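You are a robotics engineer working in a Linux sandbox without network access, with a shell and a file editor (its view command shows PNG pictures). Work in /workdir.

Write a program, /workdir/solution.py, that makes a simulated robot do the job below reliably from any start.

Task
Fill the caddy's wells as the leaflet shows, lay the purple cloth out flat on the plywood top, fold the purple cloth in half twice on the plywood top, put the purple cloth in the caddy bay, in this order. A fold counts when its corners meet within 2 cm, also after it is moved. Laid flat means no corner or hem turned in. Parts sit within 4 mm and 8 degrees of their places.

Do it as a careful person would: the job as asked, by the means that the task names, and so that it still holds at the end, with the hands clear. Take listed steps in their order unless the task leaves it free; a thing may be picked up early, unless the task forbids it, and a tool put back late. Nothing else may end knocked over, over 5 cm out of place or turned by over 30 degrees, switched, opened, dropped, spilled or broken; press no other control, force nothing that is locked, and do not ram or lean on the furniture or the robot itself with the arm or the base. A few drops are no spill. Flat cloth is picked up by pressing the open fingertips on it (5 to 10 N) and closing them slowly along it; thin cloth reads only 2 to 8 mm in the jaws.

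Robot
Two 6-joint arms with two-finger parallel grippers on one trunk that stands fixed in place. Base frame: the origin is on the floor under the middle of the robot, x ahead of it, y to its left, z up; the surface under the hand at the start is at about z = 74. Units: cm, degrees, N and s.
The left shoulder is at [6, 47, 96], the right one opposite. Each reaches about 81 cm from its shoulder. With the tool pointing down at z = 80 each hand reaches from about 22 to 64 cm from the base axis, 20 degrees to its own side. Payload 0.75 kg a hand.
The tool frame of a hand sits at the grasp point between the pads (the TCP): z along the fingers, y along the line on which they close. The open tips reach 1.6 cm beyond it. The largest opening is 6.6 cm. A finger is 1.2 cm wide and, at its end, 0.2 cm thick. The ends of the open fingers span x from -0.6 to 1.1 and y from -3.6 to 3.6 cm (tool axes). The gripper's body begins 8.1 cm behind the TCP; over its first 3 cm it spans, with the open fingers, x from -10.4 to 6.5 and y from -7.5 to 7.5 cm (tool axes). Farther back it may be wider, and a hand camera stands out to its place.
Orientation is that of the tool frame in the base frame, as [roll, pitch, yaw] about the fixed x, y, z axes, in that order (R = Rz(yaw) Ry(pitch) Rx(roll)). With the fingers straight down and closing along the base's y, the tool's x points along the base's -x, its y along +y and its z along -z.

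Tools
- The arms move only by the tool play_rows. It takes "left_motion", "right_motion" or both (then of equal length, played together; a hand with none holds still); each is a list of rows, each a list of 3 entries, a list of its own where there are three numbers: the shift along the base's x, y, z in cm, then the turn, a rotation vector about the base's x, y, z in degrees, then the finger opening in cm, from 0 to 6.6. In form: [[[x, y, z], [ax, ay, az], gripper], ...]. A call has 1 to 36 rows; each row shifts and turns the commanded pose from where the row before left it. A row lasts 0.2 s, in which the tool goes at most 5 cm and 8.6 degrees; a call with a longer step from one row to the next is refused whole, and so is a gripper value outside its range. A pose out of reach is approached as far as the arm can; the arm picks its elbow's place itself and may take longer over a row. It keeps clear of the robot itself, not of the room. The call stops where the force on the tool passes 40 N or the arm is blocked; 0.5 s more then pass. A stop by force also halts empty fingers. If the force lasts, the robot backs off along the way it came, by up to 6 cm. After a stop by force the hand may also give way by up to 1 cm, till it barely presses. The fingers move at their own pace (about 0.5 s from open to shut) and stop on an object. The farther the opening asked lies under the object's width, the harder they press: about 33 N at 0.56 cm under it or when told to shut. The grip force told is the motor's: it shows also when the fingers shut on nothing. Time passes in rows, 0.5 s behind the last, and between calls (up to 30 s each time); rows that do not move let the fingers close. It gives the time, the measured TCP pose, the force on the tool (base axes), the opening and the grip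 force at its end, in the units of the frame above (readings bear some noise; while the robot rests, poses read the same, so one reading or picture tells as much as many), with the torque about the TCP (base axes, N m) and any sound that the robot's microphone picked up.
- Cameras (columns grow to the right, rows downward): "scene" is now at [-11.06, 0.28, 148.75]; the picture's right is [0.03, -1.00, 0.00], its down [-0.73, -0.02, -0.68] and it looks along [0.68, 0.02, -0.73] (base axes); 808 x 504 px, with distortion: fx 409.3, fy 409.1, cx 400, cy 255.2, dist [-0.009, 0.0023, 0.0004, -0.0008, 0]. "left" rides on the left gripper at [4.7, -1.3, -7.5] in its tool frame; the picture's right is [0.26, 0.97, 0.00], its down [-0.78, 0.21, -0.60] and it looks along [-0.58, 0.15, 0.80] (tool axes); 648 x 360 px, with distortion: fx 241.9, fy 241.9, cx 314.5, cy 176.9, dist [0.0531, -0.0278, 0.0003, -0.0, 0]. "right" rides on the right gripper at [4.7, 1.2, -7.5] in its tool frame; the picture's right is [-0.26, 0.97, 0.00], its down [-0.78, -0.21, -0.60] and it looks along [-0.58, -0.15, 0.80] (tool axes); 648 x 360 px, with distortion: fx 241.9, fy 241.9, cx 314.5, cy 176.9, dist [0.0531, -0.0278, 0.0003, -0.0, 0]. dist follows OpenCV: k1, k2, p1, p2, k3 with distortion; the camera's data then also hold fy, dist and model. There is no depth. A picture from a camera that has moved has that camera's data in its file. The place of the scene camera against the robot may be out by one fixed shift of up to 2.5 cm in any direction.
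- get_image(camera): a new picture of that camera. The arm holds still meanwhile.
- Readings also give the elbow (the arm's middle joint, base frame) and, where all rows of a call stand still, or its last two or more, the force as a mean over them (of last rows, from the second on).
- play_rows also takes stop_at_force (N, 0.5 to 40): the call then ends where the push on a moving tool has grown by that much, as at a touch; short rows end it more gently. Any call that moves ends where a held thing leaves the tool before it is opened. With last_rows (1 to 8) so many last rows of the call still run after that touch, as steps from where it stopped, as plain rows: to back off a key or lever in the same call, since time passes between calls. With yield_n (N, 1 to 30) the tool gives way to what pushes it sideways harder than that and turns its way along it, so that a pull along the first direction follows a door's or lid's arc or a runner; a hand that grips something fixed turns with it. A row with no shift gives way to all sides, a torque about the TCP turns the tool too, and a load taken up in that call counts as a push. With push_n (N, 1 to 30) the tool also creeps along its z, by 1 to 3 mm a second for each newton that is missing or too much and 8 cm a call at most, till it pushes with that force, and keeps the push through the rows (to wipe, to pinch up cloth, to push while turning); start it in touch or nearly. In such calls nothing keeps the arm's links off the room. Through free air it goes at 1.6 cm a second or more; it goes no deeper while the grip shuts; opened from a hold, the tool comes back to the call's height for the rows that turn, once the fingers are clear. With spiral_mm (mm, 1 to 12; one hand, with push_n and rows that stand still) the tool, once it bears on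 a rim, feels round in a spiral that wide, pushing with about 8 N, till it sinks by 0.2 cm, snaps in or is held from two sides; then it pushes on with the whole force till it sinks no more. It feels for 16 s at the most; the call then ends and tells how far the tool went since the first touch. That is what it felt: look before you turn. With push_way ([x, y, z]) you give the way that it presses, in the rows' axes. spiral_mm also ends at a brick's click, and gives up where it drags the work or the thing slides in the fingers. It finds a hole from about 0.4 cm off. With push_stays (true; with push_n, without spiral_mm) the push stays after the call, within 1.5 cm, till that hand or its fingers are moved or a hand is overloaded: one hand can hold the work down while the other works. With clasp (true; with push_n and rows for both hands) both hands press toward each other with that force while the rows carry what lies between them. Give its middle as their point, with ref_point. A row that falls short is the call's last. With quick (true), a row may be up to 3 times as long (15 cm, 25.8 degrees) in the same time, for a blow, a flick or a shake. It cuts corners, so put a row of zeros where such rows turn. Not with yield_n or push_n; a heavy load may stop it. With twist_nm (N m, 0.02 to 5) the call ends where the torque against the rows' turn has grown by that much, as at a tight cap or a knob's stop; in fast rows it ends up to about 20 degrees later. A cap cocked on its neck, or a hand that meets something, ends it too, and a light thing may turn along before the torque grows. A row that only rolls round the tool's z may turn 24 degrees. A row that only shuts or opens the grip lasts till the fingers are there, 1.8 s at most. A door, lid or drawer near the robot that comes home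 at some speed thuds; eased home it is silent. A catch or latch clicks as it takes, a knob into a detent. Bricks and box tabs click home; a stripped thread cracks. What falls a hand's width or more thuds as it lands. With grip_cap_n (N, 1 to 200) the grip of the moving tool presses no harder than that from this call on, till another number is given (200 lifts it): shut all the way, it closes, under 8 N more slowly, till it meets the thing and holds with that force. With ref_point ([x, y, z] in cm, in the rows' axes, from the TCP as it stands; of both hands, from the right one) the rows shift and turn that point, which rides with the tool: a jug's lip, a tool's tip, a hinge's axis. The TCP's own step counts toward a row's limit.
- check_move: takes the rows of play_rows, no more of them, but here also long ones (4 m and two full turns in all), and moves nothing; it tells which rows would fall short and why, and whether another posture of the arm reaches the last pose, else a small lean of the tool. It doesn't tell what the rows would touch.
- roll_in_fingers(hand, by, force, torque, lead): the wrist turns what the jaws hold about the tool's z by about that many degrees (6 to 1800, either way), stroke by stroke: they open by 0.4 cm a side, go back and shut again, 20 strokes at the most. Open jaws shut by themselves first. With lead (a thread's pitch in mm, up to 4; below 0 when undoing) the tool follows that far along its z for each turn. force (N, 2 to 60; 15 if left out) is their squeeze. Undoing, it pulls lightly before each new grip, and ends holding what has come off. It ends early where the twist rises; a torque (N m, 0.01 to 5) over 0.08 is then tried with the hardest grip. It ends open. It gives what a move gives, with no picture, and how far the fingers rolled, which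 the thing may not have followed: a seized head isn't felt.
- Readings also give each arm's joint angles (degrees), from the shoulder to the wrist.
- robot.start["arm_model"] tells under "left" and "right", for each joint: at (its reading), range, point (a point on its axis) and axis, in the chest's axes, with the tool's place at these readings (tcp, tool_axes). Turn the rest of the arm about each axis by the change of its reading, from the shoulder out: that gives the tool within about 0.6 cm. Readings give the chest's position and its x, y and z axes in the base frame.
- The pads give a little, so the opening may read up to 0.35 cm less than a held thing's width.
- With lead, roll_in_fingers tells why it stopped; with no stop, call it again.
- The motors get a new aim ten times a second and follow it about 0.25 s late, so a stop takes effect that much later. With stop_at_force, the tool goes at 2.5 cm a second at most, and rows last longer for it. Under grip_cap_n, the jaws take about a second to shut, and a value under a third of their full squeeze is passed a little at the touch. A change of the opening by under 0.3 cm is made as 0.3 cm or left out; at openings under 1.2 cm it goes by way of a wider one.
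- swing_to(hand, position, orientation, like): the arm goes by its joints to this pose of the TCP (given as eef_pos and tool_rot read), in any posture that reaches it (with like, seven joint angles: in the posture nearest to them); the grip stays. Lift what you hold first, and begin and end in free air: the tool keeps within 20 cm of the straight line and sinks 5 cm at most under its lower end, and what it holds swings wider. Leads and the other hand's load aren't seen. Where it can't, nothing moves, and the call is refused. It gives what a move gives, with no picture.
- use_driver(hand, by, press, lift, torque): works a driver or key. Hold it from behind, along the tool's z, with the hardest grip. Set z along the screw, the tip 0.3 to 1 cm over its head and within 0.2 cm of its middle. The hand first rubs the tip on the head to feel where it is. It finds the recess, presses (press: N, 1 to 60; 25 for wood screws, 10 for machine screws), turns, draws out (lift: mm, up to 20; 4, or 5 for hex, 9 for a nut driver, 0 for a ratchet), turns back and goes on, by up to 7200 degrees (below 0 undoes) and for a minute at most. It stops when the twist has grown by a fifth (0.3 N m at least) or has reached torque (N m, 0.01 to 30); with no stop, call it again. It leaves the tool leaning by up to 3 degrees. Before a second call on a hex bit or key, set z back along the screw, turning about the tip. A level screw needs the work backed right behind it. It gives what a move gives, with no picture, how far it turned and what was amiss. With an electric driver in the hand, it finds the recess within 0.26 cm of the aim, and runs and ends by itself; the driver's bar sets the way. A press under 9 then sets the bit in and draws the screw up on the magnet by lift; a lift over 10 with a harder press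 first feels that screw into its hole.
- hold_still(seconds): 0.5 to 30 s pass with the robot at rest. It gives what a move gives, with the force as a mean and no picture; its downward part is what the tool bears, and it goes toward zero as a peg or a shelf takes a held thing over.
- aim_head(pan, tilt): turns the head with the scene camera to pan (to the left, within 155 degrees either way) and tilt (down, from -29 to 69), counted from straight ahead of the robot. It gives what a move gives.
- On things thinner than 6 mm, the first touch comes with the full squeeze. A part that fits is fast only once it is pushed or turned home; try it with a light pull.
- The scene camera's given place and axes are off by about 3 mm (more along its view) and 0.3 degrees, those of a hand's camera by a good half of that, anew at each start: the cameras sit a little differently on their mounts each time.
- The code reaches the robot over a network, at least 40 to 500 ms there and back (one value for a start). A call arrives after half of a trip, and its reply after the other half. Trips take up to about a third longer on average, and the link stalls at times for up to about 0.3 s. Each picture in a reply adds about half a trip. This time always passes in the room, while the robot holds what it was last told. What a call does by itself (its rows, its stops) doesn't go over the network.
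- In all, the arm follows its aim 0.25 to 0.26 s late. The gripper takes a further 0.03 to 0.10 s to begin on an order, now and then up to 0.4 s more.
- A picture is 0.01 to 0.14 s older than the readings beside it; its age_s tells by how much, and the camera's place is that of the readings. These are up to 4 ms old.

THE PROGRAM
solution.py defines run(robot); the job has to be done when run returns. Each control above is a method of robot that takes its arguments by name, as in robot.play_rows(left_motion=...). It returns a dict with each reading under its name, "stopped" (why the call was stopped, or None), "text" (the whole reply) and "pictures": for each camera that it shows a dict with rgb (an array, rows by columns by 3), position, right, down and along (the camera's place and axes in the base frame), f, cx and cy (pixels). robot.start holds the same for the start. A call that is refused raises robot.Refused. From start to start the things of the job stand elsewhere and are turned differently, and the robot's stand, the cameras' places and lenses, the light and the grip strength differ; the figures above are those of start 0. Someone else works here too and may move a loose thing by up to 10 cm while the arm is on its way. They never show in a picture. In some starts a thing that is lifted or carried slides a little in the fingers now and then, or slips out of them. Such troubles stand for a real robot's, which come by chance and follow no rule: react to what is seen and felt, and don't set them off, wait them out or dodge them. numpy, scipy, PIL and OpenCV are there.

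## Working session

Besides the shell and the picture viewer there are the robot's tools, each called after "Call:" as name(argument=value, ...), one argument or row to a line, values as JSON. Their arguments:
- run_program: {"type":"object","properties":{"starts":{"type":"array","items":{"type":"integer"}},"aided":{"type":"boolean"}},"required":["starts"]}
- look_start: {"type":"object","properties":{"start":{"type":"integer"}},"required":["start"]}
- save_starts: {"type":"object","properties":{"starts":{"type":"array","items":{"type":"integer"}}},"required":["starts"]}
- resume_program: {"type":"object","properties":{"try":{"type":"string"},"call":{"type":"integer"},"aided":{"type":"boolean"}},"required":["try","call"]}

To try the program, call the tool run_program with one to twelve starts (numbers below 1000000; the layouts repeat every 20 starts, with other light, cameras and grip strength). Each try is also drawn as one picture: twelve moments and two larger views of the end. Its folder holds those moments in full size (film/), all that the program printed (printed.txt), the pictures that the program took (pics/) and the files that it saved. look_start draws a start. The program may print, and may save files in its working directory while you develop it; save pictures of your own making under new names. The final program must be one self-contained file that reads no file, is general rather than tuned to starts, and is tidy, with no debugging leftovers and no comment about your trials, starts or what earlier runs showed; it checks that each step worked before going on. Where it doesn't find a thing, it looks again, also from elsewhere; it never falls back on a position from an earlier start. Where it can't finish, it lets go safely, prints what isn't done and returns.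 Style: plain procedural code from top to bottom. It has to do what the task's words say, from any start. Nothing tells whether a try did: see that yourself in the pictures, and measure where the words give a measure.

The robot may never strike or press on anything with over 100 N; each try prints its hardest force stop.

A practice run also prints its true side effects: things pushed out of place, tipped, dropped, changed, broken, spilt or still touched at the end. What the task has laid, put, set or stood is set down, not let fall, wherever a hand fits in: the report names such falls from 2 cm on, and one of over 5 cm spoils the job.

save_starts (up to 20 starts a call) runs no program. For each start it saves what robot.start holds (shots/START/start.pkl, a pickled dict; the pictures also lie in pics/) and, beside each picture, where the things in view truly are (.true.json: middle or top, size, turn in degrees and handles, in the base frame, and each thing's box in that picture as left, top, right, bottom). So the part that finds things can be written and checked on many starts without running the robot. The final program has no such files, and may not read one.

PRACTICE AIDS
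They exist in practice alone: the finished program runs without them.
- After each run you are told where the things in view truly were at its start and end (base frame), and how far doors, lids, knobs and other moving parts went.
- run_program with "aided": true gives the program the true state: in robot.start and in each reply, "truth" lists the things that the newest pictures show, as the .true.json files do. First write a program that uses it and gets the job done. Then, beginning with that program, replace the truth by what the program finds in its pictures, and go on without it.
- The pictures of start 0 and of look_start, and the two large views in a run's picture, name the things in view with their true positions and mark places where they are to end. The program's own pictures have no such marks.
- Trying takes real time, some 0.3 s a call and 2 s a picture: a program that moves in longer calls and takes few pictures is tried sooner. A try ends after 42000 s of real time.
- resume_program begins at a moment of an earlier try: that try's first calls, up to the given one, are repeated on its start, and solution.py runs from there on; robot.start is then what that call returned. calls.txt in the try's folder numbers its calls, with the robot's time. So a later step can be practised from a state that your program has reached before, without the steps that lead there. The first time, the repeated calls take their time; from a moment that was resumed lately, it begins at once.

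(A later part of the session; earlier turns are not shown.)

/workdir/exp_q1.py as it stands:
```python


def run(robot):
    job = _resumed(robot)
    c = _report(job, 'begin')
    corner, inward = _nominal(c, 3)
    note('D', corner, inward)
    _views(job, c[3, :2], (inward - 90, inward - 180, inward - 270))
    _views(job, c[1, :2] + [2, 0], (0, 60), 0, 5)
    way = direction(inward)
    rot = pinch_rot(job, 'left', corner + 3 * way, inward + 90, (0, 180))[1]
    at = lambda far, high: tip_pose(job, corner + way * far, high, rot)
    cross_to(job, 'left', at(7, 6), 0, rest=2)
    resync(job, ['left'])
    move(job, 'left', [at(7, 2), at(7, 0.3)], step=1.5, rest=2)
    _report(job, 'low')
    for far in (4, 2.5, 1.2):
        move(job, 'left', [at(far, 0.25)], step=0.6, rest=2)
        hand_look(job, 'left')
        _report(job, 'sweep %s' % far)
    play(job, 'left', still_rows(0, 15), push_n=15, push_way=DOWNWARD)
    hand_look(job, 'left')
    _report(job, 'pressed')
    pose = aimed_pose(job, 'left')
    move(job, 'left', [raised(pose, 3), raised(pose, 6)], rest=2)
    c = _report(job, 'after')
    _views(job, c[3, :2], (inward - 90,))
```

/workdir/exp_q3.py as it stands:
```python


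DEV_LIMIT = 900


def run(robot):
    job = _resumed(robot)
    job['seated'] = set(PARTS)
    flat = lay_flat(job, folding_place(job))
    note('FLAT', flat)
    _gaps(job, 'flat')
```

```bash
cd /workdir && cat src/touch.py src/clothsee.py src/dev.py exp_k8.py mk.sh
```

```text
# ------------------------------------------------------ touching the cloth

THINNEST_HOLD, NEAREST_X, SHOVE_OPENING = 0.08, 27.0, 4.0
DOWNWARD = [0, 0, -1]


def fingertips(job, hand):
    pos, rot = tool_pose(job, hand)
    return pos + rot @ TIP


def holds_cloth(job, hands):
    return all(job[hand]["opening"] > THINNEST_HOLD for hand in hands)


def tip_pose(job, xy, height, rot):
    """The pose with the fingertips' lower edge at this height over the top."""
    return at_height(xy, job["table"] + height + 0.5 * abs(rot[2, 0])) - rot @ TIP, rot


def reaching_pose(job, hand, xy, height, rot):
    """The same, with the tool leaning to or from the shoulder as far as the arm's reach demands."""
    axis = np.cross(at_height(unit(xy - SHOULDER[hand][:2]), 0), UP)
    best = (-np.inf,)
    for lean in sorted(range(-30, 88, 3), key=abs):
        pose = tip_pose(job, xy, height, rot_vec(axis * lean) @ rot)
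        best = max(best, (joint_margin(joints_at(job, hand, *pose)), pose), key=lambda choice: choice[0])
        if best[0] > 1:
            break
    return best[1]


def awkwardness(job, hand, pose, opening):
    """Grows as a pose on the top gets near the joints' bounds, or the hand near anything but the cloth."""
    q = joints_at(job, hand, *pose)
    if joint_margin(q) < -2:
        return 200 - joint_margin(q)
    points = pose[0] + hand_points(opening) @ pose[1].T
    body = points[-len(BODY_POINTS):]
    room = min(clearance(job, points).min(), caddy_distance(job, points).min(),
               np.maximum(body[:, 2] - job["table"], -inside_top(job, body)).min() - 1)
    return (0.03 * abs(q[5]) + 15 * max(0, 0.5 - joint_margin(q)) + 60 * max(0, 0.8 - room)
            + 4 * max(0, PLATFORM[1][0] - points[:, 0].min()))


def pinch_rot(job, hand, xy, azimuth, swings=(0,)):
    """The cost and the orientation of the best pinch at xy; it raises a ridge along azimuth, or one of the swings from it."""
    best = (np.inf,)
    for cost, swing, tilt in sorted((0.6 * abs(wrap(swing, 180)) + 0.5 * abs(tilt), swing, tilt)
                                    for swing in swings for tilt in range(-32, 41, 4)):
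        if cost < best[0]:
            rot = tool_rot(azimuth + swing, tilt)
            best = min(best, (cost + awkwardness(job, hand, tip_pose(job, xy, 0, rot), FULL_OPEN), rot), key=lambda choice: choice[0])
    return best


def touch_down(job, poses, opening, tolerance):
    """Lower the open fingertips to just over these poses, again and again until they are true along their line of closing."""
    move_together(job, {hand: [raised(backed(pose, 2), 3)] for hand, pose in poses.items()}, dict.fromkeys(poses, opening), rest=1)
    aims = dict(poses)
    for _ in range(4):
        move_together(job, {hand: [raised(pose, 2), raised(pose, 0.6)] for hand, pose in aims.items()}, step=1.5, rest=2)
        misses = {hand: tool_pose(job, hand)[0] - pose[0] for hand, pose in poses.items()}
        note("touch", [miss.round(2).tolist() for miss in misses.values()])
        if all(abs(misses[hand] @ pose[1][:, 1]) < tolerance and np.linalg.norm(misses[hand][:2]) < 4 * tolerance for hand, pose in poses.items()):
            break
        aims = {hand: (pos - 0.8 * misses[hand] * [1, 1, 0], rot) for hand, (pos, rot) in aims.items()}


def stroke(job, hands, force, goal, drift=(0, 0, 0)):
    """Press the fingertips on the cloth and open or close them slowly along it, while the hand goes on by drift. Gives why it stopped early, or None."""
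    opening = job[hands[0]]["grip"]
    grips = np.linspace(opening, goal, 2 + int(abs(opening - goal)))[1:]
    rows = [(np.array(drift) / len(grips), np.zeros(3), grip) for grip in grips]
    return play_together(job, dict.fromkeys(hands, still_rows(opening, 1 + force // 2) + rows + still_rows(goal, 1)),
                         push_n=force, push_way=DOWNWARD, grip_cap_n=200)


def lift_off(job, poses):
    """A press leaves the hands told to be deeper than they are: raise them to these poses till that has run out."""
    for _ in range(4):
        move_together(job, {hand: [pose] for hand, pose in poses.items()}, step=2.5, rest=2)
        low = max(pose[0][2] - tool_pose(job, hand)[0][2] for hand, pose in poses.items())
        note("lifted", [(tool_pose(job, hand)[0] - pose[0]).round(1).tolist() for hand, pose in poses.items()])
        resync(job, poses)
        if low < 0.7:
            break


def gather(job, hands, force):
    """Pinch up the cloth between the open fingertips. Gives whether they hold it."""
    if stroke(job, hands, force, 0.0):
        play_together(job, dict.fromkeys(hands, still_rows(0, 2)))
    note("gathered", [(fingertips(job, h).round(2).tolist(), job[h]["opening"], job[h]["force"].tolist()) for h in hands])
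    return holds_cloth(job, hands)


def carry(job, paths, **options):
    """Move hands that hold the cloth, going on where only a part of it has slid out. Gives whether they still hold it."""
    for _ in range(4):
        if not move_together(job, paths, **options) or not holds_cloth(job, paths):
            break
        hand = next(iter(paths))
        places = np.array([pos for pos, _ in paths[hand]])
        far = np.linalg.norm(places - tool_pose(job, hand)[0], axis=1)
        near = int(np.argmin(far))
        passed = near + 1 < len(far) and far[near + 1] < np.linalg.norm(places[near + 1] - places[near])
        paths = {hand: path[near + passed:] for hand, path in paths.items()}
    note("carried", [(fingertips(job, h).round(1).tolist(), job[h]["opening"]) for h in paths])
    return holds_cloth(job, paths)


def let_go(job, hands, way, opening):
    """Open the fingers a little and draw them off the cloth, upward and along way."""
    play_together(job, {hand: still_rows(opening, 2) for hand in hands})
    poses = {hand: aimed_pose(job, hand) for hand in hands}
    paths = {hand: [reaching_pose(job, hand, (pos + rot @ TIP)[:2] + way * far, (pos + rot @ TIP)[2] - job["table"] + high, rot)
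                    for far, high in ((0.5, 2.2), (1.5, 5), (1.5, 10))] for hand, (pos, rot) in poses.items()}
    if move_together(job, paths, step=2.5):
        move_together(job, {hand: path[-1:] for hand, path in paths.items()}, step=2.5)


def slide(job, start, end, hand="left", height=0.1):
    """Press a hand's shut fingers on the cloth at start, where it is this high, and draw it along to end."""
    places = np.linspace(start, end, 4)
    paths = [[reaching_pose(job, hand, xy, height, tool_rot(azimuth)) for xy in places] for azimuth in range(-120, 121, 30)]
    path = min(paths, key=lambda poses: sum(awkwardness(job, hand, pose, 0) for pose in poses))
    cross_to(job, hand, reaching_pose(job, hand, start, height + 7, path[0][1]), 0)
    move(job, hand, [raised(path[0], 2.5), path[0]], step=2.5)
    move(job, hand, [path[0]] * 2 + path, step=2.8, rest=1, push_n=6, push_way=DOWNWARD)
    note("slid", fingertips(job, hand) - at_height(end, job["table"]))
    pos, rot = aimed_pose(job, hand)
    move(job, hand, [reaching_pose(job, hand, (pos + rot @ TIP)[:2], height + higher, rot) for higher in (3, 9)])


def shove(job, start, yaw, swing, end, back=0.0):
    """Press the left hand's open fingertips on the cloth at start, turn it by swing and push it to end, and then back by so much."""
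    azimuths = [yaw + 90 + flip + np.linspace(0, swing, 2 + int(abs(swing) / 40)) for flip in (0, -180)]
    paths = [[tip_pose(job, start, 0.3, tool_rot(azimuth)) for azimuth in turn] + [tip_pose(job, end, 0.3, tool_rot(turn[-1]))]
             for turn in azimuths]
    path = min(paths, key=lambda poses: sum(awkwardness(job, "left", pose, SHOVE_OPENING) for pose in poses))
    pressing = {"step": 2.2, "turn": 8.3, "rest": 2, "push_n": 12, "push_way": DOWNWARD}
    cross_to(job, "left", raised(path[0], 6), SHOVE_OPENING)
    move(job, "left", [raised(path[0], 2.5), path[0]], step=2.5, rest=1)
    goal = fingertips(job, "left")[:2] + end - start
    move(job, "left", [path[0]] * 3 + path, **pressing)
    short = at_height(goal - fingertips(job, "left")[:2], 0)
    if abs(short[1]) > 0.2:
        pos, rot = aimed_pose(job, "left")
        move(job, "left", [(pos + short, rot)], **pressing)
    note("shoved", short, goal - fingertips(job, "left")[:2], vec_rot(tool_pose(job, "left")[1] @ path[-1][1].T))
    if back:
        _flaps(job, "over", ["left"], 0, True)  # DEV
        pos, rot = aimed_pose(job, "left")
        move(job, "left", [(pos - [0, back, 0], rot)], **pressing)
    pose = aimed_pose(job, "left")
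    move(job, "left", [raised(pose, 3), raised(pose, 9)], rest=2)
    resync(job, ["left"])


# -------------------------------------------------------- seeing the cloth

CLOTH_SIDE = 30.0
HALF = CLOTH_SIDE / 2


def neutral_of(cam):
    """The camera's colour cast, read from the grey things in the picture."""
    values = tints(cam, 0)[::3, ::3].reshape(-1, 2)
    neutral = np.zeros(2)
    for width in (0.2, 0.12, 0.08):
        near = values[np.linalg.norm(values - neutral, axis=1) < width]
        if len(near) > 100:
            neutral = np.median(near, 0)
    return neutral.astype(np.float32)


def purple_mask(cam):
    """The pixels of the largest purple thing in the picture."""
    red, blue = np.moveaxis(tints(cam, neutral_of(cam)), 2, 0)
    loose = cv2.morphologyEx(((blue > 0.08) & (red > 0.03)).astype(np.uint8), cv2.MORPH_OPEN, np.ones((2, 2), np.uint8))
    loose = np.roll(loose, (-1, -1), (0, 1)) | loose
    loose &= ((blue > 0.08) & (red > 0.03))
    count, labels = cv2.connectedComponents(cv2.morphologyEx(loose, cv2.MORPH_CLOSE, np.ones((3, 3), np.uint8)))
    sure = np.bincount(labels[(blue > 0.3) & (red > 0.14) & (red < blue + 0.15)], minlength=count)
    sure[0] = 0
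    return ndimage.binary_fill_holes((sure > max(40, 0.15 * sure.max()))[labels]).astype(np.uint8)


def outline_of(cam, z):
    """The cloth's outline on the level plane z: points 0.25 cm apart, anticlockwise; None if it isn't in view."""
    smooth = cv2.GaussianBlur(cv2.resize(purple_mask(cam) * 255, None, fx=3, fy=3, interpolation=cv2.INTER_LINEAR), (0, 0), 1.2)
    contours, _ = cv2.findContours((smooth > 110).astype(np.uint8), cv2.RETR_EXTERNAL, cv2.CHAIN_APPROX_NONE)
    if not contours:
        return None
    points = on_plane(cam, (max(contours, key=cv2.contourArea)[:, 0] - 1) / 3, z)[:, :2]
    if cv2.contourArea(points.astype(np.float32), True) < 0:
        points = points[::-1]
    points = ndimage.gaussian_filter1d(points, 1.5, axis=0, mode="wrap")
    along = np.r_[0, np.cumsum(np.linalg.norm(np.roll(points, -1, 0) - points, axis=1))]
    steps = np.arange(0, along[-1], 0.25)
    return np.stack([np.interp(steps, along[:-1], points[:, k], period=along[-1]) for k in (0, 1)], 1)


def area_of(outline):
    return cv2.contourArea(outline.astype(np.float32))


def middle_of(outline):
    moments = cv2.moments(outline.astype(np.float32))
    return np.array([moments["m10"], moments["m01"]]) / max(moments["m00"], 1e-6)


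def tips_of(outline, arm=3.5, bluntest=142):
    """The outline's outward corners: place, opening angle and the direction into the cloth."""
    span = int(arm / 0.25)
    ahead, behind = np.roll(outline, -span, 0) - outline, np.roll(outline, span, 0) - outline
    angle = np.degrees(np.arctan2(ahead[:, 0] * behind[:, 1] - ahead[:, 1] * behind[:, 0], np.sum(ahead * behind, 1))) % 360
    found = np.flatnonzero((angle == ndimage.minimum_filter1d(angle, span + 1, mode="wrap")) & (angle < bluntest))
    return [{"xy": outline[k], "angle": float(angle[k]), "inward": heading(ahead[k]) + angle[k] / 2, "index": int(k)}
            for k in found]


def squares_for(outline, seen):
    """Where the cloth would lie with its flaps opened, as middles and yaws: the likeliest first, then those nearly as likely."""
    tangent = np.roll(outline, -4, 0) - np.roll(outline, 4, 0)
    tangent /= np.maximum(np.linalg.norm(tangent, axis=1, keepdims=True), 1e-6)
    found = []
    for yaw in np.arange(-45, 45, 1.0):
        points, along = turned(outline, -yaw), np.abs(turned(tangent, -yaw))
        choices = []
        for values, slant in zip(points.T, along.T):
            shifts = np.array([values.min() + HALF, values.max() - HALF])[:, None] + np.outer([1, -1], np.arange(-0.2, 1.5, 0.1))
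            beyond = np.abs(values - shifts[..., None]) - HALF
            on_hems = 0.25 * np.sum(np.exp(-(beyond / 0.7) ** 2) * (slant < 0.3) * seen - np.clip(beyond - 0.8, 0, 3), -1)
            choices.append([(merits.max(), tried[np.argmax(merits)]) for merits, tried in zip(on_hems, shifts)])
        found += [(a + b, yaw, x, y) for a, x in choices[0] for b, y in choices[1]]
    found.sort(reverse=True)
    return [(turned([x, y], yaw), yaw) for score, yaw, x, y in found
            if score > found[0][0] - 5 and not 0 < abs(wrap(yaw - found[0][1], 90)) < 5]


def normals_of(outline, span=12):
    ahead = np.roll(outline, -span, 0) - np.roll(outline, span, 0)
    return turned(ahead / np.maximum(np.linalg.norm(ahead, axis=1, keepdims=True), 1e-6), -90)


def lacks_of(outline, middle, yaw):
    """How far each point of the outline has to move outward to get to this square's hems."""
    points, normals = turned(outline - middle, -yaw), turned(normals_of(outline), -yaw)
    return np.maximum(np.min((HALF - np.sign(normals) * points) / np.maximum(np.abs(normals), 1e-3), 1), 0)


def depths_in(outline, points):
    contour = outline.astype(np.float32)
    return np.array([cv2.pointPolygonTest(contour, (float(x), float(y)), True) for x, y in points])


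def edge_along(points, axis, expected, across, span):
    """Where on an axis an edge lies, read within span of a place across it, from the points nearest to that; nan if it isn't seen."""
    off = np.abs(points[:, 1 - axis] - across)
    near = np.flatnonzero((np.abs(points[:, axis] - expected) < 2.0) & (off < span))
    return np.median(points[near[np.argsort(off[near])[:32]], axis]) if len(near) >= 8 else np.nan


def look_at_cloth(job):
    """The cloth's outline as the head sees it with the hands out of the way; None if it isn't found."""
    rot = tool_rot(np.clip(heading(-aimed_pose(job, "left")[1][:, 0]), -60, 60))
    cross_to(job, "left", (PARK["left"] + [4, 0, -2], rot), rest=2)
    resync(job, ["left"])
    cam = scene_look(job)
    return outline_of(cam, job["table"] + 0.2)


def close_outline(job, hand, target, distance, rot):
    """The cloth's outline in the hand's camera, which looks at target; which of its points are true edges; and the picture."""
    poses = [viewing_pose(job, hand, at_height(target, job["table"]), distance, tool_rot(heading(-rot[:, 0]), tilt))
             for tilt in sorted(range(-30, 41, 5), key=abs)]
    cross_to(job, hand, max(poses, key=lambda pose: min(joint_margin(joints_at(job, hand, *pose)), 2)), FULL_OPEN, rest=2)
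    resync(job, [hand])
    return outline_in_hand(job, hand)


def outline_in_hand(job, hand):
    cam = hand_look(job, hand)
    outline = outline_of(cam, job["table"] + 0.2)
    if outline is None:
        return np.zeros((0, 2)), np.zeros(0, bool), cam
    cam["hidden"] = cv2.dilate(cam["hidden"], np.ones((7, 7), np.uint8))
    seen = visible(cam, project(cam, np.c_[outline, np.full(len(outline), job["table"] + 0.2)]))
    return outline, ndimage.minimum_filter1d(seen, 5, mode="wrap"), cam


def edge_in_hand(job, cam, x, covered):
    """The y of the top's left edge at x, as this picture shows it to both sides of the cloth, which may cover so much of each."""
    expected, offsets = left_edge(job, x), np.arange(-3, 3.01, 0.1)
    places = lattice(x + np.r_[-13:-covered:0.3, covered:16:0.3], expected + offsets, [job["table"]])
    pixels = project(cam, places).reshape(-1, len(offsets), 2)
    pixels = pixels[visible(cam, pixels).all(1)]
    if len(pixels) < 8:
        note("edge unseen")
        return expected
    woodiness = np.median(sample(tints(cam, 0), pixels) @ unit(WOOD_TINT), 0)
    fall = -ndimage.gaussian_filter1d(woodiness, 2, order=1)[10:-10]
    note("edge", offsets[10 + np.argmax(fall)], fall.max(), len(pixels))
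    return expected + offsets[10 + np.argmax(fall)] * (fall.max() > 0.012)


# DEV-ONLY
import pickle as _pickle, time as _time
_REC = []
_T0 = _time.time()
_LOG = [None]
DEV_LIMIT = 380


def note(*a):
    if _LOG[0] is None:
        _LOG[0] = open('log.txt', 'a')
    t = _REC[-1]['t'] if _REC else 0
    print('[%d %.0f %.0f]' % (len([r for r in _REC if r['name'] != 'start']), t, _time.time() - _T0),
          *[np.round(x, 2).tolist() if isinstance(x, (np.ndarray, float, np.floating)) else x for x in a], file=_LOG[0], flush=True)


class _Spy:
    def __init__(self, robot):
        self._r = robot
        self.start = robot.start
        self.Refused = robot.Refused
        self.truth = {}
        self._f = open('rec.pkl', 'wb')
        self._keep('start', {}, robot.start)

    def _keep(self, name, k, r):
        d = {a: b for a, b in r.items() if a != 'pictures'}
        d['pictures'] = {c: {a: b for a, b in p.items() if a != 'rgb'} for c, p in (r.get('pictures') or {}).items()}
        rec = dict(name=name, args=k, reply=d, t=r.get('t', _REC[-1]['t'] if _REC else 0), real=_time.time() - _T0)
        for t in r.get('truth') or []:
            self.truth[t['name']] = t
        _REC.append(rec)
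        _pickle.dump(rec, self._f)
        self._f.flush()

    def __getattr__(self, name):
        fn = getattr(self._r, name)

        def call(**k):
            r = fn(**k)
            self._keep(name, k, r)
            return r
        return call


_NAMES = {'tin': 'wax tin', 'blue': 'pocket lube can', 'green': 'tyre sealant bottle', 'red': 'chrome polish bottle', 'teal': 'visor spray bottle', 'orange': 'touch-up paint bottle', 'white': 'spare bulb case'}


def _shift(job):
    if 'shift' not in job:
        T = job['robot'].truth
        if 'care kit caddy' not in T: return np.zeros(3)
        job['shift'] = job['caddy']['pos'] - at_height(T['care kit caddy']['centre'], 74)
    return job['shift']


def part_error(job, name, pos, rot):
    t = job['robot'].truth.get(_NAMES[name])
    if not t: return None
    return (pos + rot[:, 2] * PARTS[name][-1][2] / 2 - _shift(job) - t['centre']).round(2).tolist(), t['tilt'], round(wrap(heading(rot[:, 0]) - t['yaw'] - 90, part_symmetry(name) or 1e-3))


def well_error(job, name):
    T = job['robot'].truth
    if _NAMES[name] not in T or 'care kit caddy' not in T: return None
    t, c = T[_NAMES[name]], T['care kit caddy']
    local = rot_z(-c['yaw'] - 90) @ (np.array(t['centre']) - c['centre']) - [*WELLS[name][0], PARTS[name][-1][2] / 2 - 1.1]
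    return local.round(2).tolist(), t['tilt'], round(wrap(t['yaw'] - c['yaw'], part_symmetry(name) or 1e-3)), 'caddy', c['centre'][:2], c['yaw']


_LAYOUTS = {0: [45.9, 27.6], 1: [45.6, 29.3], 2: [45.5, 37.0], 3: [39.1, 26.7], 4: [45.1, 33.6], 5: [37.9, 32.3], 6: [42.4, 11.0], 7: [36.8, 22.0], 8: [52.5, 27.5], 9: [46.6, 23.2], 10: [47.3, 30.5], 11: [46.6, 36.1], 12: [46.9, 21.9], 13: [53.2, 22.3], 14: [48.6, 28.3], 15: [36.0, 13.9], 16: [48.1, 30.4], 17: [47.9, 20.8], 18: [43.3, 26.2], 19: [51.8, 28.7]}


def _layout(job):
    t = job['robot'].truth.get('purple cloth')
    return min(_LAYOUTS, key=lambda k: np.linalg.norm(np.subtract(_LAYOUTS[k], t['centre'][:2]))) if t else 0


def _corners(job):
    t = job['robot'].truth.get('purple cloth')
    return None if not t else np.array(t['own_corners']) + _shift(job)


def _see(job, share, span, idle):
    c = _corners(job)
    if c is None: return note('SEE', share, span, idle)
    t = job['robot'].truth['purple cloth']
    note('SEE', share, span, idle, 'open', t['lies_open'], 'top', t['top_z'], c.round(1), 'sides', np.linalg.norm(c - np.roll(c, 1, 0), axis=1).round(1))


def _spots(job, spots):
    c = _corners(job)
    if c is None: return
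    for h, s in spots.items():
        d = np.linalg.norm(c[:, :2] - s, axis=1)
        note('SPOT', h, s, 'to corners', d.round(2))


def _gaps(job, tag):
    c = _corners(job)
    if c is None: return
    note('GAPS', tag, [round(float(np.linalg.norm(c[i] - c[j])), 1) for i, j in ((0, 1), (2, 3), (0, 3), (1, 2), (0, 2), (1, 3))], c.round(1), 'top', job['robot'].truth['purple cloth']['top_z'])


def _peek(job, tag, hands=()):
    for h in hands: hand_look(job, h)
    scene_look(job)
    _gaps(job, tag)
    note('PEEK', tag, [(h, fingertips(job, h).round(1).tolist(), job[h]['opening']) for h in HANDS])


def _closeups(job, hand, xy, yaw, tag):
    rot = pinch_rot(job, hand, xy, yaw, range(0, 360, 15))[1]
    close_outline(job, hand, xy, 22, rot)
    _gaps(job, tag)


def _flaps(job, tag, hands, yaw, look=False):
    if look:
        for h in hands: hand_look(job, h)
        scene_look(job)
    c = _corners(job)
    if c is None: return
    for h in hands:
        tip = fingertips(job, h)
        local = np.c_[turned(c[:, :2] - tip[:2], -yaw), c[:, 2] - 74.1]
        near = np.argsort(np.linalg.norm(local[:, :2], axis=1))[:2] if len(hands) > 1 else range(4)
        note('FLAPS', tag, h, 'tip', tip.round(1), 'hold', job[h]['opening'], ' '.join('%s%s' % ('ABCD'[k], local[k].round(1).tolist()) for k in sorted(near)), 'top', job['robot'].truth['purple cloth']['top_z'])


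def _corner_truth(job, xy):
    c = _corners(job)
    if c is None: return
    k = np.argmin(np.linalg.norm(c[:, :2] - xy, axis=1))
    note('   true', 'ABCD'[k], 'off %.2f high %.1f' % (np.linalg.norm(c[k, :2] - xy), c[k, 2] - 74.1), c[k, :2] - xy)


def _curling(job, edge):
    hand_look(job, 'left')
    c = _corners(job)
    pos, rot = tool_pose(job, 'left')
    outer = pos + rot @ (TIP + [0, job['left']['opening'] / 2, 0])
    note('CURLING outer', outer - [0, edge, 74], 'force', job['left']['force'], 'corner', c is not None and c[np.argmax(c[:, 1])] - [outer[0], edge, 74.1],
         'edge err', job['robot'].truth and edge - _shift(job)[1] - job['robot'].truth.get('plywood top', {'top': [0, np.nan]})['top'][1] - 65)


DEV_LIMIT = 1700


def _variant(job):
    note('LAYOUT', _layout(job))
    return dict(skip=False)
#!/bin/sh
# mk.sh exp.py : dev build
cd /workdir
cat $(for m in $(cat src/ORDER); do echo src/$m.py; done) src/dev.py "$@" > solution.py && python3 -m py_compile solution.py && wc -l solution.py
```

```bash
cd /workdir && cat exp_u4.py; echo ------; cat exp_u1.py; echo ------; grep -n "def \|^#" exp_q1.py exp_q2.py exp_q3.py; echo -----; grep -E "FAULT|corner|   true|SURVEY|FLAPS|GAPS|CURLING" runs/050*/log.txt | cut -c1-230 | head -70
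```

```text
DEV_LIMIT = 3000


def run(robot):
    global DEV_LIMIT
    robot = _Spy(robot)
    first = robot.hold_still(seconds=0.5)
    job = resumed(robot)
    take_readings(job, first)
    for hand in HANDS:
        forget_command(job, hand)
    DEV_LIMIT = job['time'] + 650
    flat = lay_flat(job, folding_place(job))
    box = fold_twice(job, *flat, 0.5)
    put_in_bay(job, box, 2, 0.1)
    lay_flat(job, folding_place(job))
------


DEV_LIMIT = 2000
from_t71 = None


def _state(job, tag):
    c = _corners(job)
    note('STATE', tag, 'sides', np.linalg.norm(c - np.roll(c, -1, 0), axis=1).round(1), 'diag', np.linalg.norm(c[:2, :2] - c[2:, :2], axis=1).round(1), 'z', (c[:, 2] - 74.1).round(1))


def run(robot):
    global DEV_LIMIT
    robot = _Spy(robot)
    first = robot.hold_still(seconds=0.5)
    job = resumed(robot)
    take_readings(job, first)
    for hand in HANDS:
        forget_command(job, hand)
    job['v'] = dict(lean=10, gap=0.5)
    DEV_LIMIT = job['time'] + 330
    outline = look_at_cloth(job)
    _state(job, 'before')
    dress_corner(job, outline, 90, True)
    look_at_cloth(job)
    _state(job, 'after')
    flat = lay_flat(job, folding_place(job))
    if flat:
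        fold_twice(job, *flat)
------
exp_q1.py:3:def run(robot):
exp_q2.py:3:def _local(job, tag, k):
exp_q2.py:11:def _edge_curl(job, x, edge, lean, gap, w0, w1):
exp_q2.py:15:    def pose(outer_y, inner_high, w):
exp_q2.py:37:def run(robot):
exp_q3.py:6:def run(robot):
-----
[5 736 6] corner [46.62, 52.55] -98.44 short 2.74 view 60.0 True
[5 736 6]    true D off 5.44 high 0.0 [-1.15, -5.32]
[5 736 6] FAULT 75.0 []
[7 741 10] corner [47.46, 53.34] -102.7 short 3.11 view 165.0 True
[7 741 10]    true D off 6.43 high 0.0 [-1.99, -6.11]
[13 750 31] FLAPS over left tip [48.1, 58.7, 74.6] hold 3.89 A[17.1, -16.4, 0.0] B[-7.0, -32.0, 0.0] C[-23.1, -7.4, 0.0] D[-0.4, 2.0, -0.4] top 74.9
[21 765 57] CURLING outer [47.79, 0.63, -0.35] force [11.5, 7.0, 1.8] corner [-0.11, -0.16, -0.7] edge err 0.26
[23 768 64] CURLING outer [47.61, -0.53, -1.4] force [15.3, 6.6, -8.2] corner [0.96, -0.16, -0.2] edge err 0.26
[34 789 97] corner [46.87, 56.14] -93.7 short 0.17 view 60.0 True
[34 789 97]    true D off 0.49 high 0.0 [-0.39, 0.29]
[36 792 100] corner [23.76, 37.76] -6.2 short 0.2 view -90.0 True
[36 792 100]    true C off 0.28 high 0.0 [-0.08, 0.27]
[38 797 103] corner [65.32, 33.1] 172.53 short 0.38 view 90.0 True
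[38 797 103]    true A off 0.62 high 0.0 [-0.44, 0.43]
[40 802 107] corner [42.41, 14.89] 83.47 short 0.32 view -90.0 True
[40 802 107]    true B off 0.34 high 0.0 [-0.23, 0.24]
[40 802 107] FAULT None [np.float64(84.0), np.float64(174.0), np.float64(354.0), np.float64(264.0)]
[46 816 126] FAULT None [np.float64(56.0), np.float64(146.0), np.float64(326.0), np.float64(236.0)]
[50 827 134] SURVEY [110.73, 103.45, 100.19, 115.74] [29.9, 29.46]
[50 827 134] GAPS survey [28.8, 29.4, 29.4, 29.4, 41.4, 41.2] [[50.8, 5.0, 74.1], [22.6, -0.6, 74.1], [16.4, 28.1, 74.1], [45.2, 33.9, 74.1]] top 74.8
[50 827 134] GAPS flat [28.8, 29.4, 29.4, 29.4, 41.4, 41.2] [[50.8, 5.0, 74.1], [22.6, -0.6, 74.1], [16.4, 28.1, 74.1], [45.2, 33.9, 74.1]] top 74.8
[55 843 146] SPOT right [36.45, 3.56] to corners [14.4, 14.48, 31.73, 31.6]
[55 843 146] SPOT left [31.49, 30.13] to corners [31.65, 31.97, 15.25, 14.2]
[59 858 194] FLAPS gathered 1 left tip [31.6, 30.1, 74.5] hold 0.7 C[-13.5, 1.5, 0.0] D[12.5, 1.4, 0.0] top 75.6
[59 858 194] FLAPS gathered 1 right tip [36.6, 4.1, 74.3] hold 0.22 A[12.9, -1.6, 0.0] B[-12.8, -1.8, 0.0] top 75.6
[61 861 204] FLAPS tent 1 left tip [31.6, 30.2, 75.5] hold 0.22 C[-13.5, 1.4, 0.0] D[12.6, 1.2, 0.0] top 76.8
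[61 861 204] FLAPS tent 1 right tip [36.5, 3.8, 75.5] hold 0.22 A[13.1, -1.3, 0.0] B[-12.7, -1.4, 0.0] top 76.8
[62 865 217] FLAPS hang 1 left tip [51.1, 31.5, 88.7] hold 0.22 C[-1.7, 1.0, 0.8] D[-1.4, -0.8, 3.1] top 90.0
[62 865 217] FLAPS hang 1 right tip [50.9, 4.4, 88.2] hold 0.22 A[4.2, -0.5, 2.3] B[3.8, 0.3, 2.2] top 90.0
[63 869 230] FLAPS laid 1 left tip [28.7, 31.5, 75.0] hold 0.22 C[12.7, 1.6, 0.0] D[11.0, 0.0, 0.2] top 76.1
[63 869 230] FLAPS laid 1 right tip [28.6, 4.5, 74.9] hold 0.22 A[13.3, -1.2, 0.2] B[13.1, -1.2, 0.0] top 76.1
[68 886 253] GAPS fold1 [0.4, 2.4, 28.3, 29.7, 29.7, 28.3] [[42.0, 3.3, 74.3], [41.7, 3.3, 74.1], [41.5, 33.0, 74.1], [39.7, 31.5, 74.3]] top 75.5
[77 909 290] GAPS shoved [0.3, 2.3, 28.3, 29.6, 29.6, 28.3] [[42.0, 32.6, 74.3], [41.8, 32.6, 74.1], [41.9, 62.2, 73.9], [40.1, 60.8, 74.2]] top 75.4
[84 924 319] GAPS shoved [0.3, 2.4, 28.2, 29.7, 29.7, 28.2] [[41.8, 32.9, 74.3], [41.6, 32.9, 74.1], [42.5, 62.6, 73.8], [40.7, 61.1, 74.2]] top 75.5
[90 932 327] FLAPS open left tip [42.0, 59.9, 75.1] hold 5.94 A[0.5, -26.9, 0.2] B[0.3, -27.0, 0.0] C[0.4, 2.8, -0.3] D[-1.4, 1.2, 0.1] top 75.5
[93 935 334] FLAPS shut left tip [42.1, 60.5, 74.8] hold 0.28 A[0.5, -27.4, 0.1] B[0.3, -27.4, 0.0] C[0.5, 2.1, 0.8] D[-1.2, 0.7, 0.3] top 75.3
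[93 935 334] GAPS gauge [0.2, 2.3, 28.1, 29.5, 29.5, 28.1] [[41.9, 33.1, 74.2], [41.7, 33.1, 74.1], [42.7, 62.6, 74.9], [40.9, 61.2, 74.4]] top 75.3
[102 946 346] FLAPS open left tip [37.5, 59.8, 75.1] hold 5.99 A[5.1, -26.6, 0.1] B[4.9, -26.6, 0.0] C[5.1, 3.1, -0.2] D[3.2, 1.5, 0.1] top 75.3
[105 954 365] FLAPS shut left tip [37.5, 60.5, 74.8] hold 0.28 A[5.1, -27.2, 0.1] B[4.9, -27.2, 0.0] C[5.1, 2.5, -0.1] D[3.3, 0.9, 0.2] top 75.3
[108 958 381] FLAPS arc 2 left tip [37.1, 47.2, 84.9] hold 0.28 A[5.2, -13.9, 0.1] B[5.0, -13.9, 0.0] C[4.5, 2.4, 12.9] D[3.3, 1.3, 10.5] top 87.0
[112 963 400] FLAPS laid 2 left tip [36.8, 33.9, 75.5] hold 0.25 A[4.9, -0.8, 0.2] B[4.9, -0.7, 0.0] C[4.7, -0.9, 3.8] D[3.6, 0.2, 1.8] top 77.9
[116 970 410] GAPS fold2 [0.2, 2.1, 1.5, 2.0, 1.8, 1.6] [[41.7, 32.9, 74.3], [41.7, 33.0, 74.1], [41.8, 31.5, 75.4], [40.4, 33.0, 75.1]] top 75.9
[123 988 462] GAPS turned [0.2, 2.0, 1.5, 1.8, 1.6, 1.5] [[38.2, 50.8, 74.3], [38.1, 50.7, 74.1], [39.4, 51.1, 75.3], [38.3, 49.5, 75.0]] top 76.0
[130 1005 518] GAPS turned [0.2, 2.0, 1.5, 1.7, 1.6, 1.6] [[27.1, 55.4, 74.3], [27.2, 55.4, 74.1], [26.8, 56.6, 75.3], [28.4, 55.5, 75.1]] top 76.0
[137 1020 553] GAPS shoved [0.2, 1.9, 1.5, 1.8, 1.6, 1.5] [[27.9, 61.1, 74.3], [28.0, 61.0, 74.1], [27.8, 62.3, 75.3], [29.2, 61.0, 75.0]] top 76.0
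[143 1029 558] FLAPS open left tip [28.9, 59.9, 75.1] hold 5.99 A[-1.0, 1.2, 0.2] B[-0.9, 1.1, 0.0] C[-1.1, 2.4, 1.2] D[0.3, 1.1, 0.9] top 76.0
[146 1032 565] FLAPS shut left tip [28.9, 60.5, 74.9] hold 0.39 A[-1.0, 0.7, 0.3] B[-0.9, 0.7, 0.2] C[-1.1, 2.0, 1.0] D[0.3, 0.7, 0.5] top 76.0
[146 1032 565] GAPS gauge [0.1, 2.0, 1.3, 1.5, 1.5, 1.2] [[27.9, 61.2, 74.4], [28.0, 61.2, 74.3], [27.8, 62.5, 75.1], [29.2, 61.2, 74.6]] top 76.0
```

```bash
cd /workdir && cat src/motion.py
```

```text
# ------------------------------------------------------------------ moving

HANDS = ("left", "right")
PARK = {"left": np.array([28.0, 58.0, 106.0]), "right": np.array([28.0, -62.0, 106.0])}
FULL_OPEN, LONGEST_REACH = 6.6, 59.6
TIP = np.array([0.65, 0.0, 1.55])


def take_readings(job, reply):
    for hand in HANDS:
        pos, rot = reading(reply, hand)
        job[hand].update(read=(pos, rot), q=inverse(hand, pos, rot), opening=reply[hand + "_opening"],
                         force=np.array(reply[hand + "_contact_force"], float))
    job["time"] = reply["t"]


def new_job(robot):
    job = {"robot": robot, "table": 74.0, "light": {}, "loose": {}, "seated": set(), "leaflet": None}
    for hand in HANDS:
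        pos, rot = reading(robot.start, hand)
        cam = camera_of(robot.start["pictures"][hand])
        job[hand] = {"grip": FULL_OPEN, "errors": np.zeros(len(ERROR_SPREAD)), "sightings": [],
                     "mount": (rot.T @ (cam["pos"] - pos), cam["axes"] @ rot)}
    take_readings(job, robot.start)
    for hand in HANDS:
        forget_command(job, hand)
    return job


def tool_pose(job, hand):
    return true_pose(hand, job[hand]["errors"], job[hand]["q"])


def aimed_pose(job, hand):
    return true_pose(hand, job[hand]["errors"], inverse(hand, *job[hand]["aim"]))


def joints_at(job, hand, pos, rot):
    return joints_for(hand, job[hand]["errors"], np.asarray(pos, float), rot)


def joint_lead(q, slack):
    """How far beyond q the joints must be told to go, against their load and their friction; slack is the way each last turned."""
    dip, roll, bend = np.radians([q[1] + q[2] - 90, q[3], q[4]])
    on_elbow = 1.2 * np.cos(dip) + 0.23 * (np.cos(dip) * np.cos(bend) - np.sin(dip) * np.sin(bend) * np.cos(roll))
    on_shoulder = 0.68 * math.sin(math.radians(q[1] + ELBOW_OFFSET)) + on_elbow / 3
    return slack * [0.12, 0.12 + 0.72 * abs(on_shoulder), 0.32, 0.1, 0.15, 0.15] - [0, 1.3 * on_shoulder, 0.39 * on_elbow, 0, 0, 0]


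def forget_command(job, hand):
    """Take the arm to be told to stay where it is, as it is after a stop."""
    arm, slack = job[hand], np.array([0.0, 1, 1, 0, 0, 0])
    arm.update(aim=arm["read"], slack=slack, lead=joint_lead(arm["q"], slack))


def led_rows(arm, hand, rows, moving):
    """The rows to send so that the arm follows the given ones, each with the arm's state after it.

    A move gets one more row in front, which takes up the joints' friction."""
    aims = [arm["aim"]]
    for shift, turn, _ in rows:
        aims.append((aims[-1][0] + shift, rot_vec(turn) @ aims[-1][1]))
    joints = np.array([inverse(hand, *aim) for aim in aims])
    steps = [(k + 1, joints[k + 1] - joints[k], row[2]) for k, row in enumerate(rows)]
    slack, lead = arm["slack"], arm["lead"]
    command = forward(hand, joints[0] + lead)
    sent = []
    for k, turning, grip in [(0, *steps[0][1:])] * moving + steps:
        slack = np.clip(slack + turning / 0.05, -1, 1)
        lacking = (joint_lead(joints[k], slack) - lead) * moving
        for share in (1.0, 0.6, 0.3, 0.0):
            pos, rot = forward(hand, joints[k] + lead + share * lacking)
            shift, turn = pos - command[0], vec_rot(rot @ command[1].T)
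            excess = max(np.linalg.norm(shift) / 4.97, np.linalg.norm(turn) / 8.55, 1.0)
            if excess == 1.0:
                break
        lead, command = lead + share * lacking, (pos, rot)
        sent.append(([(shift / excess).round(4).tolist(), (turn / excess).round(4).tolist(), float(grip)],
                     {"aim": aims[k], "slack": slack, "lead": lead, "grip": grip}))
    return sent


def play_together(job, motions, **options):
    """Play rows on one or both hands and keep track of where they are aimed. Gives why it stopped early, or None."""
    moving = any(np.any(shift) or np.any(turn) for rows in motions.values() for shift, turn, _ in rows)
    sent = {hand: led_rows(job[hand], hand, rows, moving) for hand, rows in motions.items()}
    for first in range(0, len(next(iter(sent.values()))), 36):
        chunks = {hand: steps[first:first + 36] for hand, steps in sent.items()}
        reply = job["robot"].play_rows(**options, **{hand + "_motion": [row for row, _ in steps] for hand, steps in chunks.items()})
        take_readings(job, reply)
        job["text"] = reply["text"]  # DEV
        stopped = reply["stopped"] or ("out of reach" if "out of reach" in reply["text"] else None)
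        for hand, steps in chunks.items():
            arm = job[hand]
            arm.update(steps[-1][1])
            if "push_n" in options:
                arm["aim"] = (at_height(arm["aim"][0], arm["read"][0][2]), arm["aim"][1])
            if stopped or np.linalg.norm(arm["aim"][0] - arm["read"][0]) > 6.0:
                if not stopped: note("ASTRAY", hand, arm["aim"][0], arm["read"][0])  # DEV
                forget_command(job, hand)
        if stopped:
            note("STOPPED", list(motions), stopped[:90], [(tool_pose(job, h)[0].round(1), job[h]["force"]) for h in motions])
            return stopped
    return None


def play(job, hand, rows, **options):
    return play_together(job, {hand: rows}, **options)


def still_rows(grip, count):
    return [(np.zeros(3), np.zeros(3), grip)] * count


def leg_poses(hand, start_q, goal_q, count):
    """Poses along a straight line of the TCP, the tool turning as the joints would, kept within the arm's reach."""
    start, goal = forward(hand, start_q)[0], forward(hand, goal_q)[0]
    poses = []
    for share in np.arange(1, count + 1) / count:
        rot = forward(hand, start_q + (goal_q - start_q) * share)[1]
        pos = start + (goal - start) * share
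        wrist = pos - rot[:, 2] * HAND_LENGTH - SHOULDER[hand]
        poses.append((pos - unit(wrist) * max(0.0, np.linalg.norm(wrist) - LONGEST_REACH), rot))
    return poses


def leg_rows(hand, aim, goal_q, count, grip):
    poses = [aim] + leg_poses(hand, inverse(hand, *aim), goal_q, count)
    return [(b[0] - a[0], vec_rot(b[1] @ a[1].T), grip) for a, b in zip(poses, poses[1:])], poses[-1]


def move_together(job, paths, grips=None, step=4.0, turn=7.5, rest=0, **options):
    """Take one or both tools through lists of true poses, leg by leg, with at most step cm and turn degrees a row."""
    grips = {hand: job[hand]["grip"] for hand in paths} | (grips or {})
    aims = {hand: job[hand]["aim"] for hand in paths}
    motions = {hand: [] for hand in paths}
    for goals in zip(*paths.values()):
        joints = {hand: joints_at(job, hand, *goal) for hand, goal in zip(paths, goals)}
        count = 1
        while True:
            legs = {hand: leg_rows(hand, aims[hand], joints[hand], count, grips[hand]) for hand in paths}
            excess = max(max(np.linalg.norm(shift) / step, np.linalg.norm(swing) / turn)
                         for rows, _ in legs.values() for shift, swing, _ in rows)
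            if excess <= 1.0 or count > 200:
                break
            count = max(count + 1, int(count * excess))
        for hand, (rows, aim) in legs.items():
            motions[hand] += rows
            aims[hand] = aim
    return play_together(job, {hand: rows + still_rows(grips[hand], rest) for hand, rows in motions.items()}, **options)


def move(job, hand, poses, grip=None, **options):
    return move_together(job, {hand: poses}, None if grip is None else {hand: grip}, **options)


def set_grip(job, hand, grip, rows=2, **options):
    return play(job, hand, still_rows(grip, rows), **options)


def resync(job, hands, gain=1.0):
    """Count further moves from where the resting hands have got to, which takes out their lag."""
    for hand in hands:
        (pos, rot), (read_pos, read_rot) = job[hand]["aim"], job[hand]["read"]
        job[hand]["aim"] = (pos + gain * (read_pos - pos), rot_vec(gain * vec_rot(read_rot @ rot.T)) @ rot)


def arrive(job, poses, tolerance, tries=3, **options):
    """Bring the hands to these poses, correcting until they are within tolerance of them in the level."""
    for _ in range(tries):
        stopped = move_together(job, {hand: [pose] for hand, pose in poses.items()}, rest=2, **options)
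        miss = max(np.linalg.norm((tool_pose(job, hand)[0] - pose[0])[:2]) for hand, pose in poses.items())
        note("arrive", [(tool_pose(job, hand)[0] - pose[0]).round(2).tolist() for hand, pose in poses.items()])
        resync(job, poses, 0.8)
        if miss < tolerance or stopped:
            break
    return miss


def raised(pose, height):
    return pose[0] + height * UP, pose[1]


def backed(pose, distance):
    return pose[0] - distance * pose[1][:, 2], pose[1]


def run_up(job, hand, pose, onward):
    """A pose short of this one, from which every joint arrives turning the way that it will go on."""
    q = joints_at(job, hand, *pose)
    way = joints_at(job, hand, *onward) - q
    return true_pose(hand, job[hand]["errors"], q - np.where(way > -0.05, 1, -1) * np.maximum(np.abs(way), 0.4))


def withdraw(job, hand, poses, step=2.5):
    """Take the hand out into free air, and make sure that it has got there."""
    move(job, hand, poses, step=step, rest=2)
    short = np.linalg.norm(aimed_pose(job, hand)[0] - tool_pose(job, hand)[0])
    note("withdrawn", tool_pose(job, hand)[0] - aimed_pose(job, hand)[0])
    resync(job, [hand])
    if short > 0.6:
        move(job, hand, poses[-1:], rest=1)


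def joint_path(job, hand, start, goal):
    """Poses from start to goal along which every joint turns evenly."""
    first, last = joints_at(job, hand, *start), joints_at(job, hand, *goal)
    probes = [forward(hand, first + (last - first) * share) for share in np.linspace(0, 1, 9)]
    count = max(max(np.linalg.norm(b[0] - a[0]) / 4.2, np.linalg.norm(vec_rot(b[1] @ a[1].T)) / 7.6)
                for a, b in zip(probes, probes[1:])) * 8
    shares = np.linspace(0, 1, int(count) + 2)[1:]
    return [true_pose(hand, job[hand]["errors"], first + (last - first) * share) for share in shares]


def path_clearance(job, poses, points, without=None):
    placed = np.array([pos + points @ rot.T for pos, rot in poses])
    return np.minimum(clearance(job, placed, without), ground_clearance(job, placed)).min(1)


def path_margin(job, poses, points, without):
    """By how much a path keeps its distance from things: 2 cm, or less near its ends if they lie nearer."""
    poses = poses[:1] + [pose for a, b in zip(poses, poses[1:]) for pose in (((a[0] + b[0]) / 2, a[1]), b)]
    room = path_clearance(job, poses, points, without)
    places = np.array([pos for pos, _ in poses])
    wanted = [room[end] + 0.15 * np.linalg.norm(places - places[end], axis=1) for end in (0, -1)]
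    return np.min(room + 0.15 - np.minimum(np.minimum(*wanted), 2.0))


def cross_to(job, hand, goal, grip=None, load=None, rest=0):
    """Take the hand to goal through free air, round or over what is in the way; load is a held part and its pose."""
    points = hand_points(job[hand]["opening"] if load else FULL_OPEN)
    if load:
        points = np.vstack([points] + [load[1] + piece_corners(piece) @ load[2].T for piece in PARTS[load[0]]])
    start = aimed_pose(job, hand)
    halfway = true_pose(hand, job[hand]["errors"], (joints_at(job, hand, *start) + joints_at(job, hand, *goal)) / 2)
    best = (-np.inf,)
    for back, up, ends in ((0, 0, 0), (0, 2, 0), (0, 3, 2), (5, 3, 0), (4, 8, 4), (10, 4, 0), (10, 10, 7), (16, 8, 3)):
        middle = (np.maximum(halfway[0] + [-back, 0, up], [24, -np.inf, 0]), halfway[1])
        stops = [start] + [raised(start, ends)] * (ends > 0) + [middle] * (up > 0) + [raised(goal, ends)] * (ends > 0) + [goal]
        poses = [pose for a, b in zip(stops, stops[1:]) for pose in joint_path(job, hand, a, b)]
        margin = path_margin(job, [start] + poses, points, load and load[0]) - 0.01 * (back + up + ends)
        best = max(best, (margin, poses), key=lambda choice: choice[0])
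        if margin > -0.05:
            break
    if up: note("cross", hand, back, up, best[0])  # DEV
    return move(job, hand, best[1], grip, step=4.8, turn=8.3, rest=rest)


def park(job, hand):
    pose = aimed_pose(job, hand)
    if pose[0][2] < job["table"] + 12:
        move(job, hand, [backed(pose, 3), raised(backed(pose, 6), job["table"] + 8 - pose[0][2])])
    cross_to(job, hand, (PARK[hand], tool_rot(0)))


def hand_look(job, hand):
    """A new picture from the hand's camera, placed by what is known of the arm's errors."""
    arm = job[hand]
    cam = camera_of(job["robot"].get_image(camera=hand)["pictures"][hand])
    rot = cam["axes"].T @ arm["mount"][1]
    pos = cam["pos"] - rot @ arm["mount"][0]
    arm.update(read=(pos, rot), q=inverse(hand, pos, rot))
    cam.update(hidden=finger_mask(cam, pos, rot, arm["opening"]), q=arm["q"], hand=hand, light=job["light"].get(hand))
    return placed_camera(job, cam)


def placed_camera(job, cam):
    arm = job[cam["hand"]]
    pos, axes = true_camera(cam["hand"], arm["errors"], cam["q"], arm["mount"])
    return dict(cam, pos=pos, axes=axes)


def scene_look(job):
    cam = camera_of(job["robot"].get_image(camera="scene")["pictures"]["scene"])
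    return dict(moved(cam, job["scene_error"]), light=job["light"].get("scene"))


def viewing_pose(job, hand, target, distance, rot):
    """The tool pose at which the hand's camera sees target clear of the fingers."""
    eye = job[hand]["mount"][0]
    return np.asarray(target, float) - rot @ (unit([-0.3, -0.08 * eye[1], 0.95]) * distance + eye), rot
```

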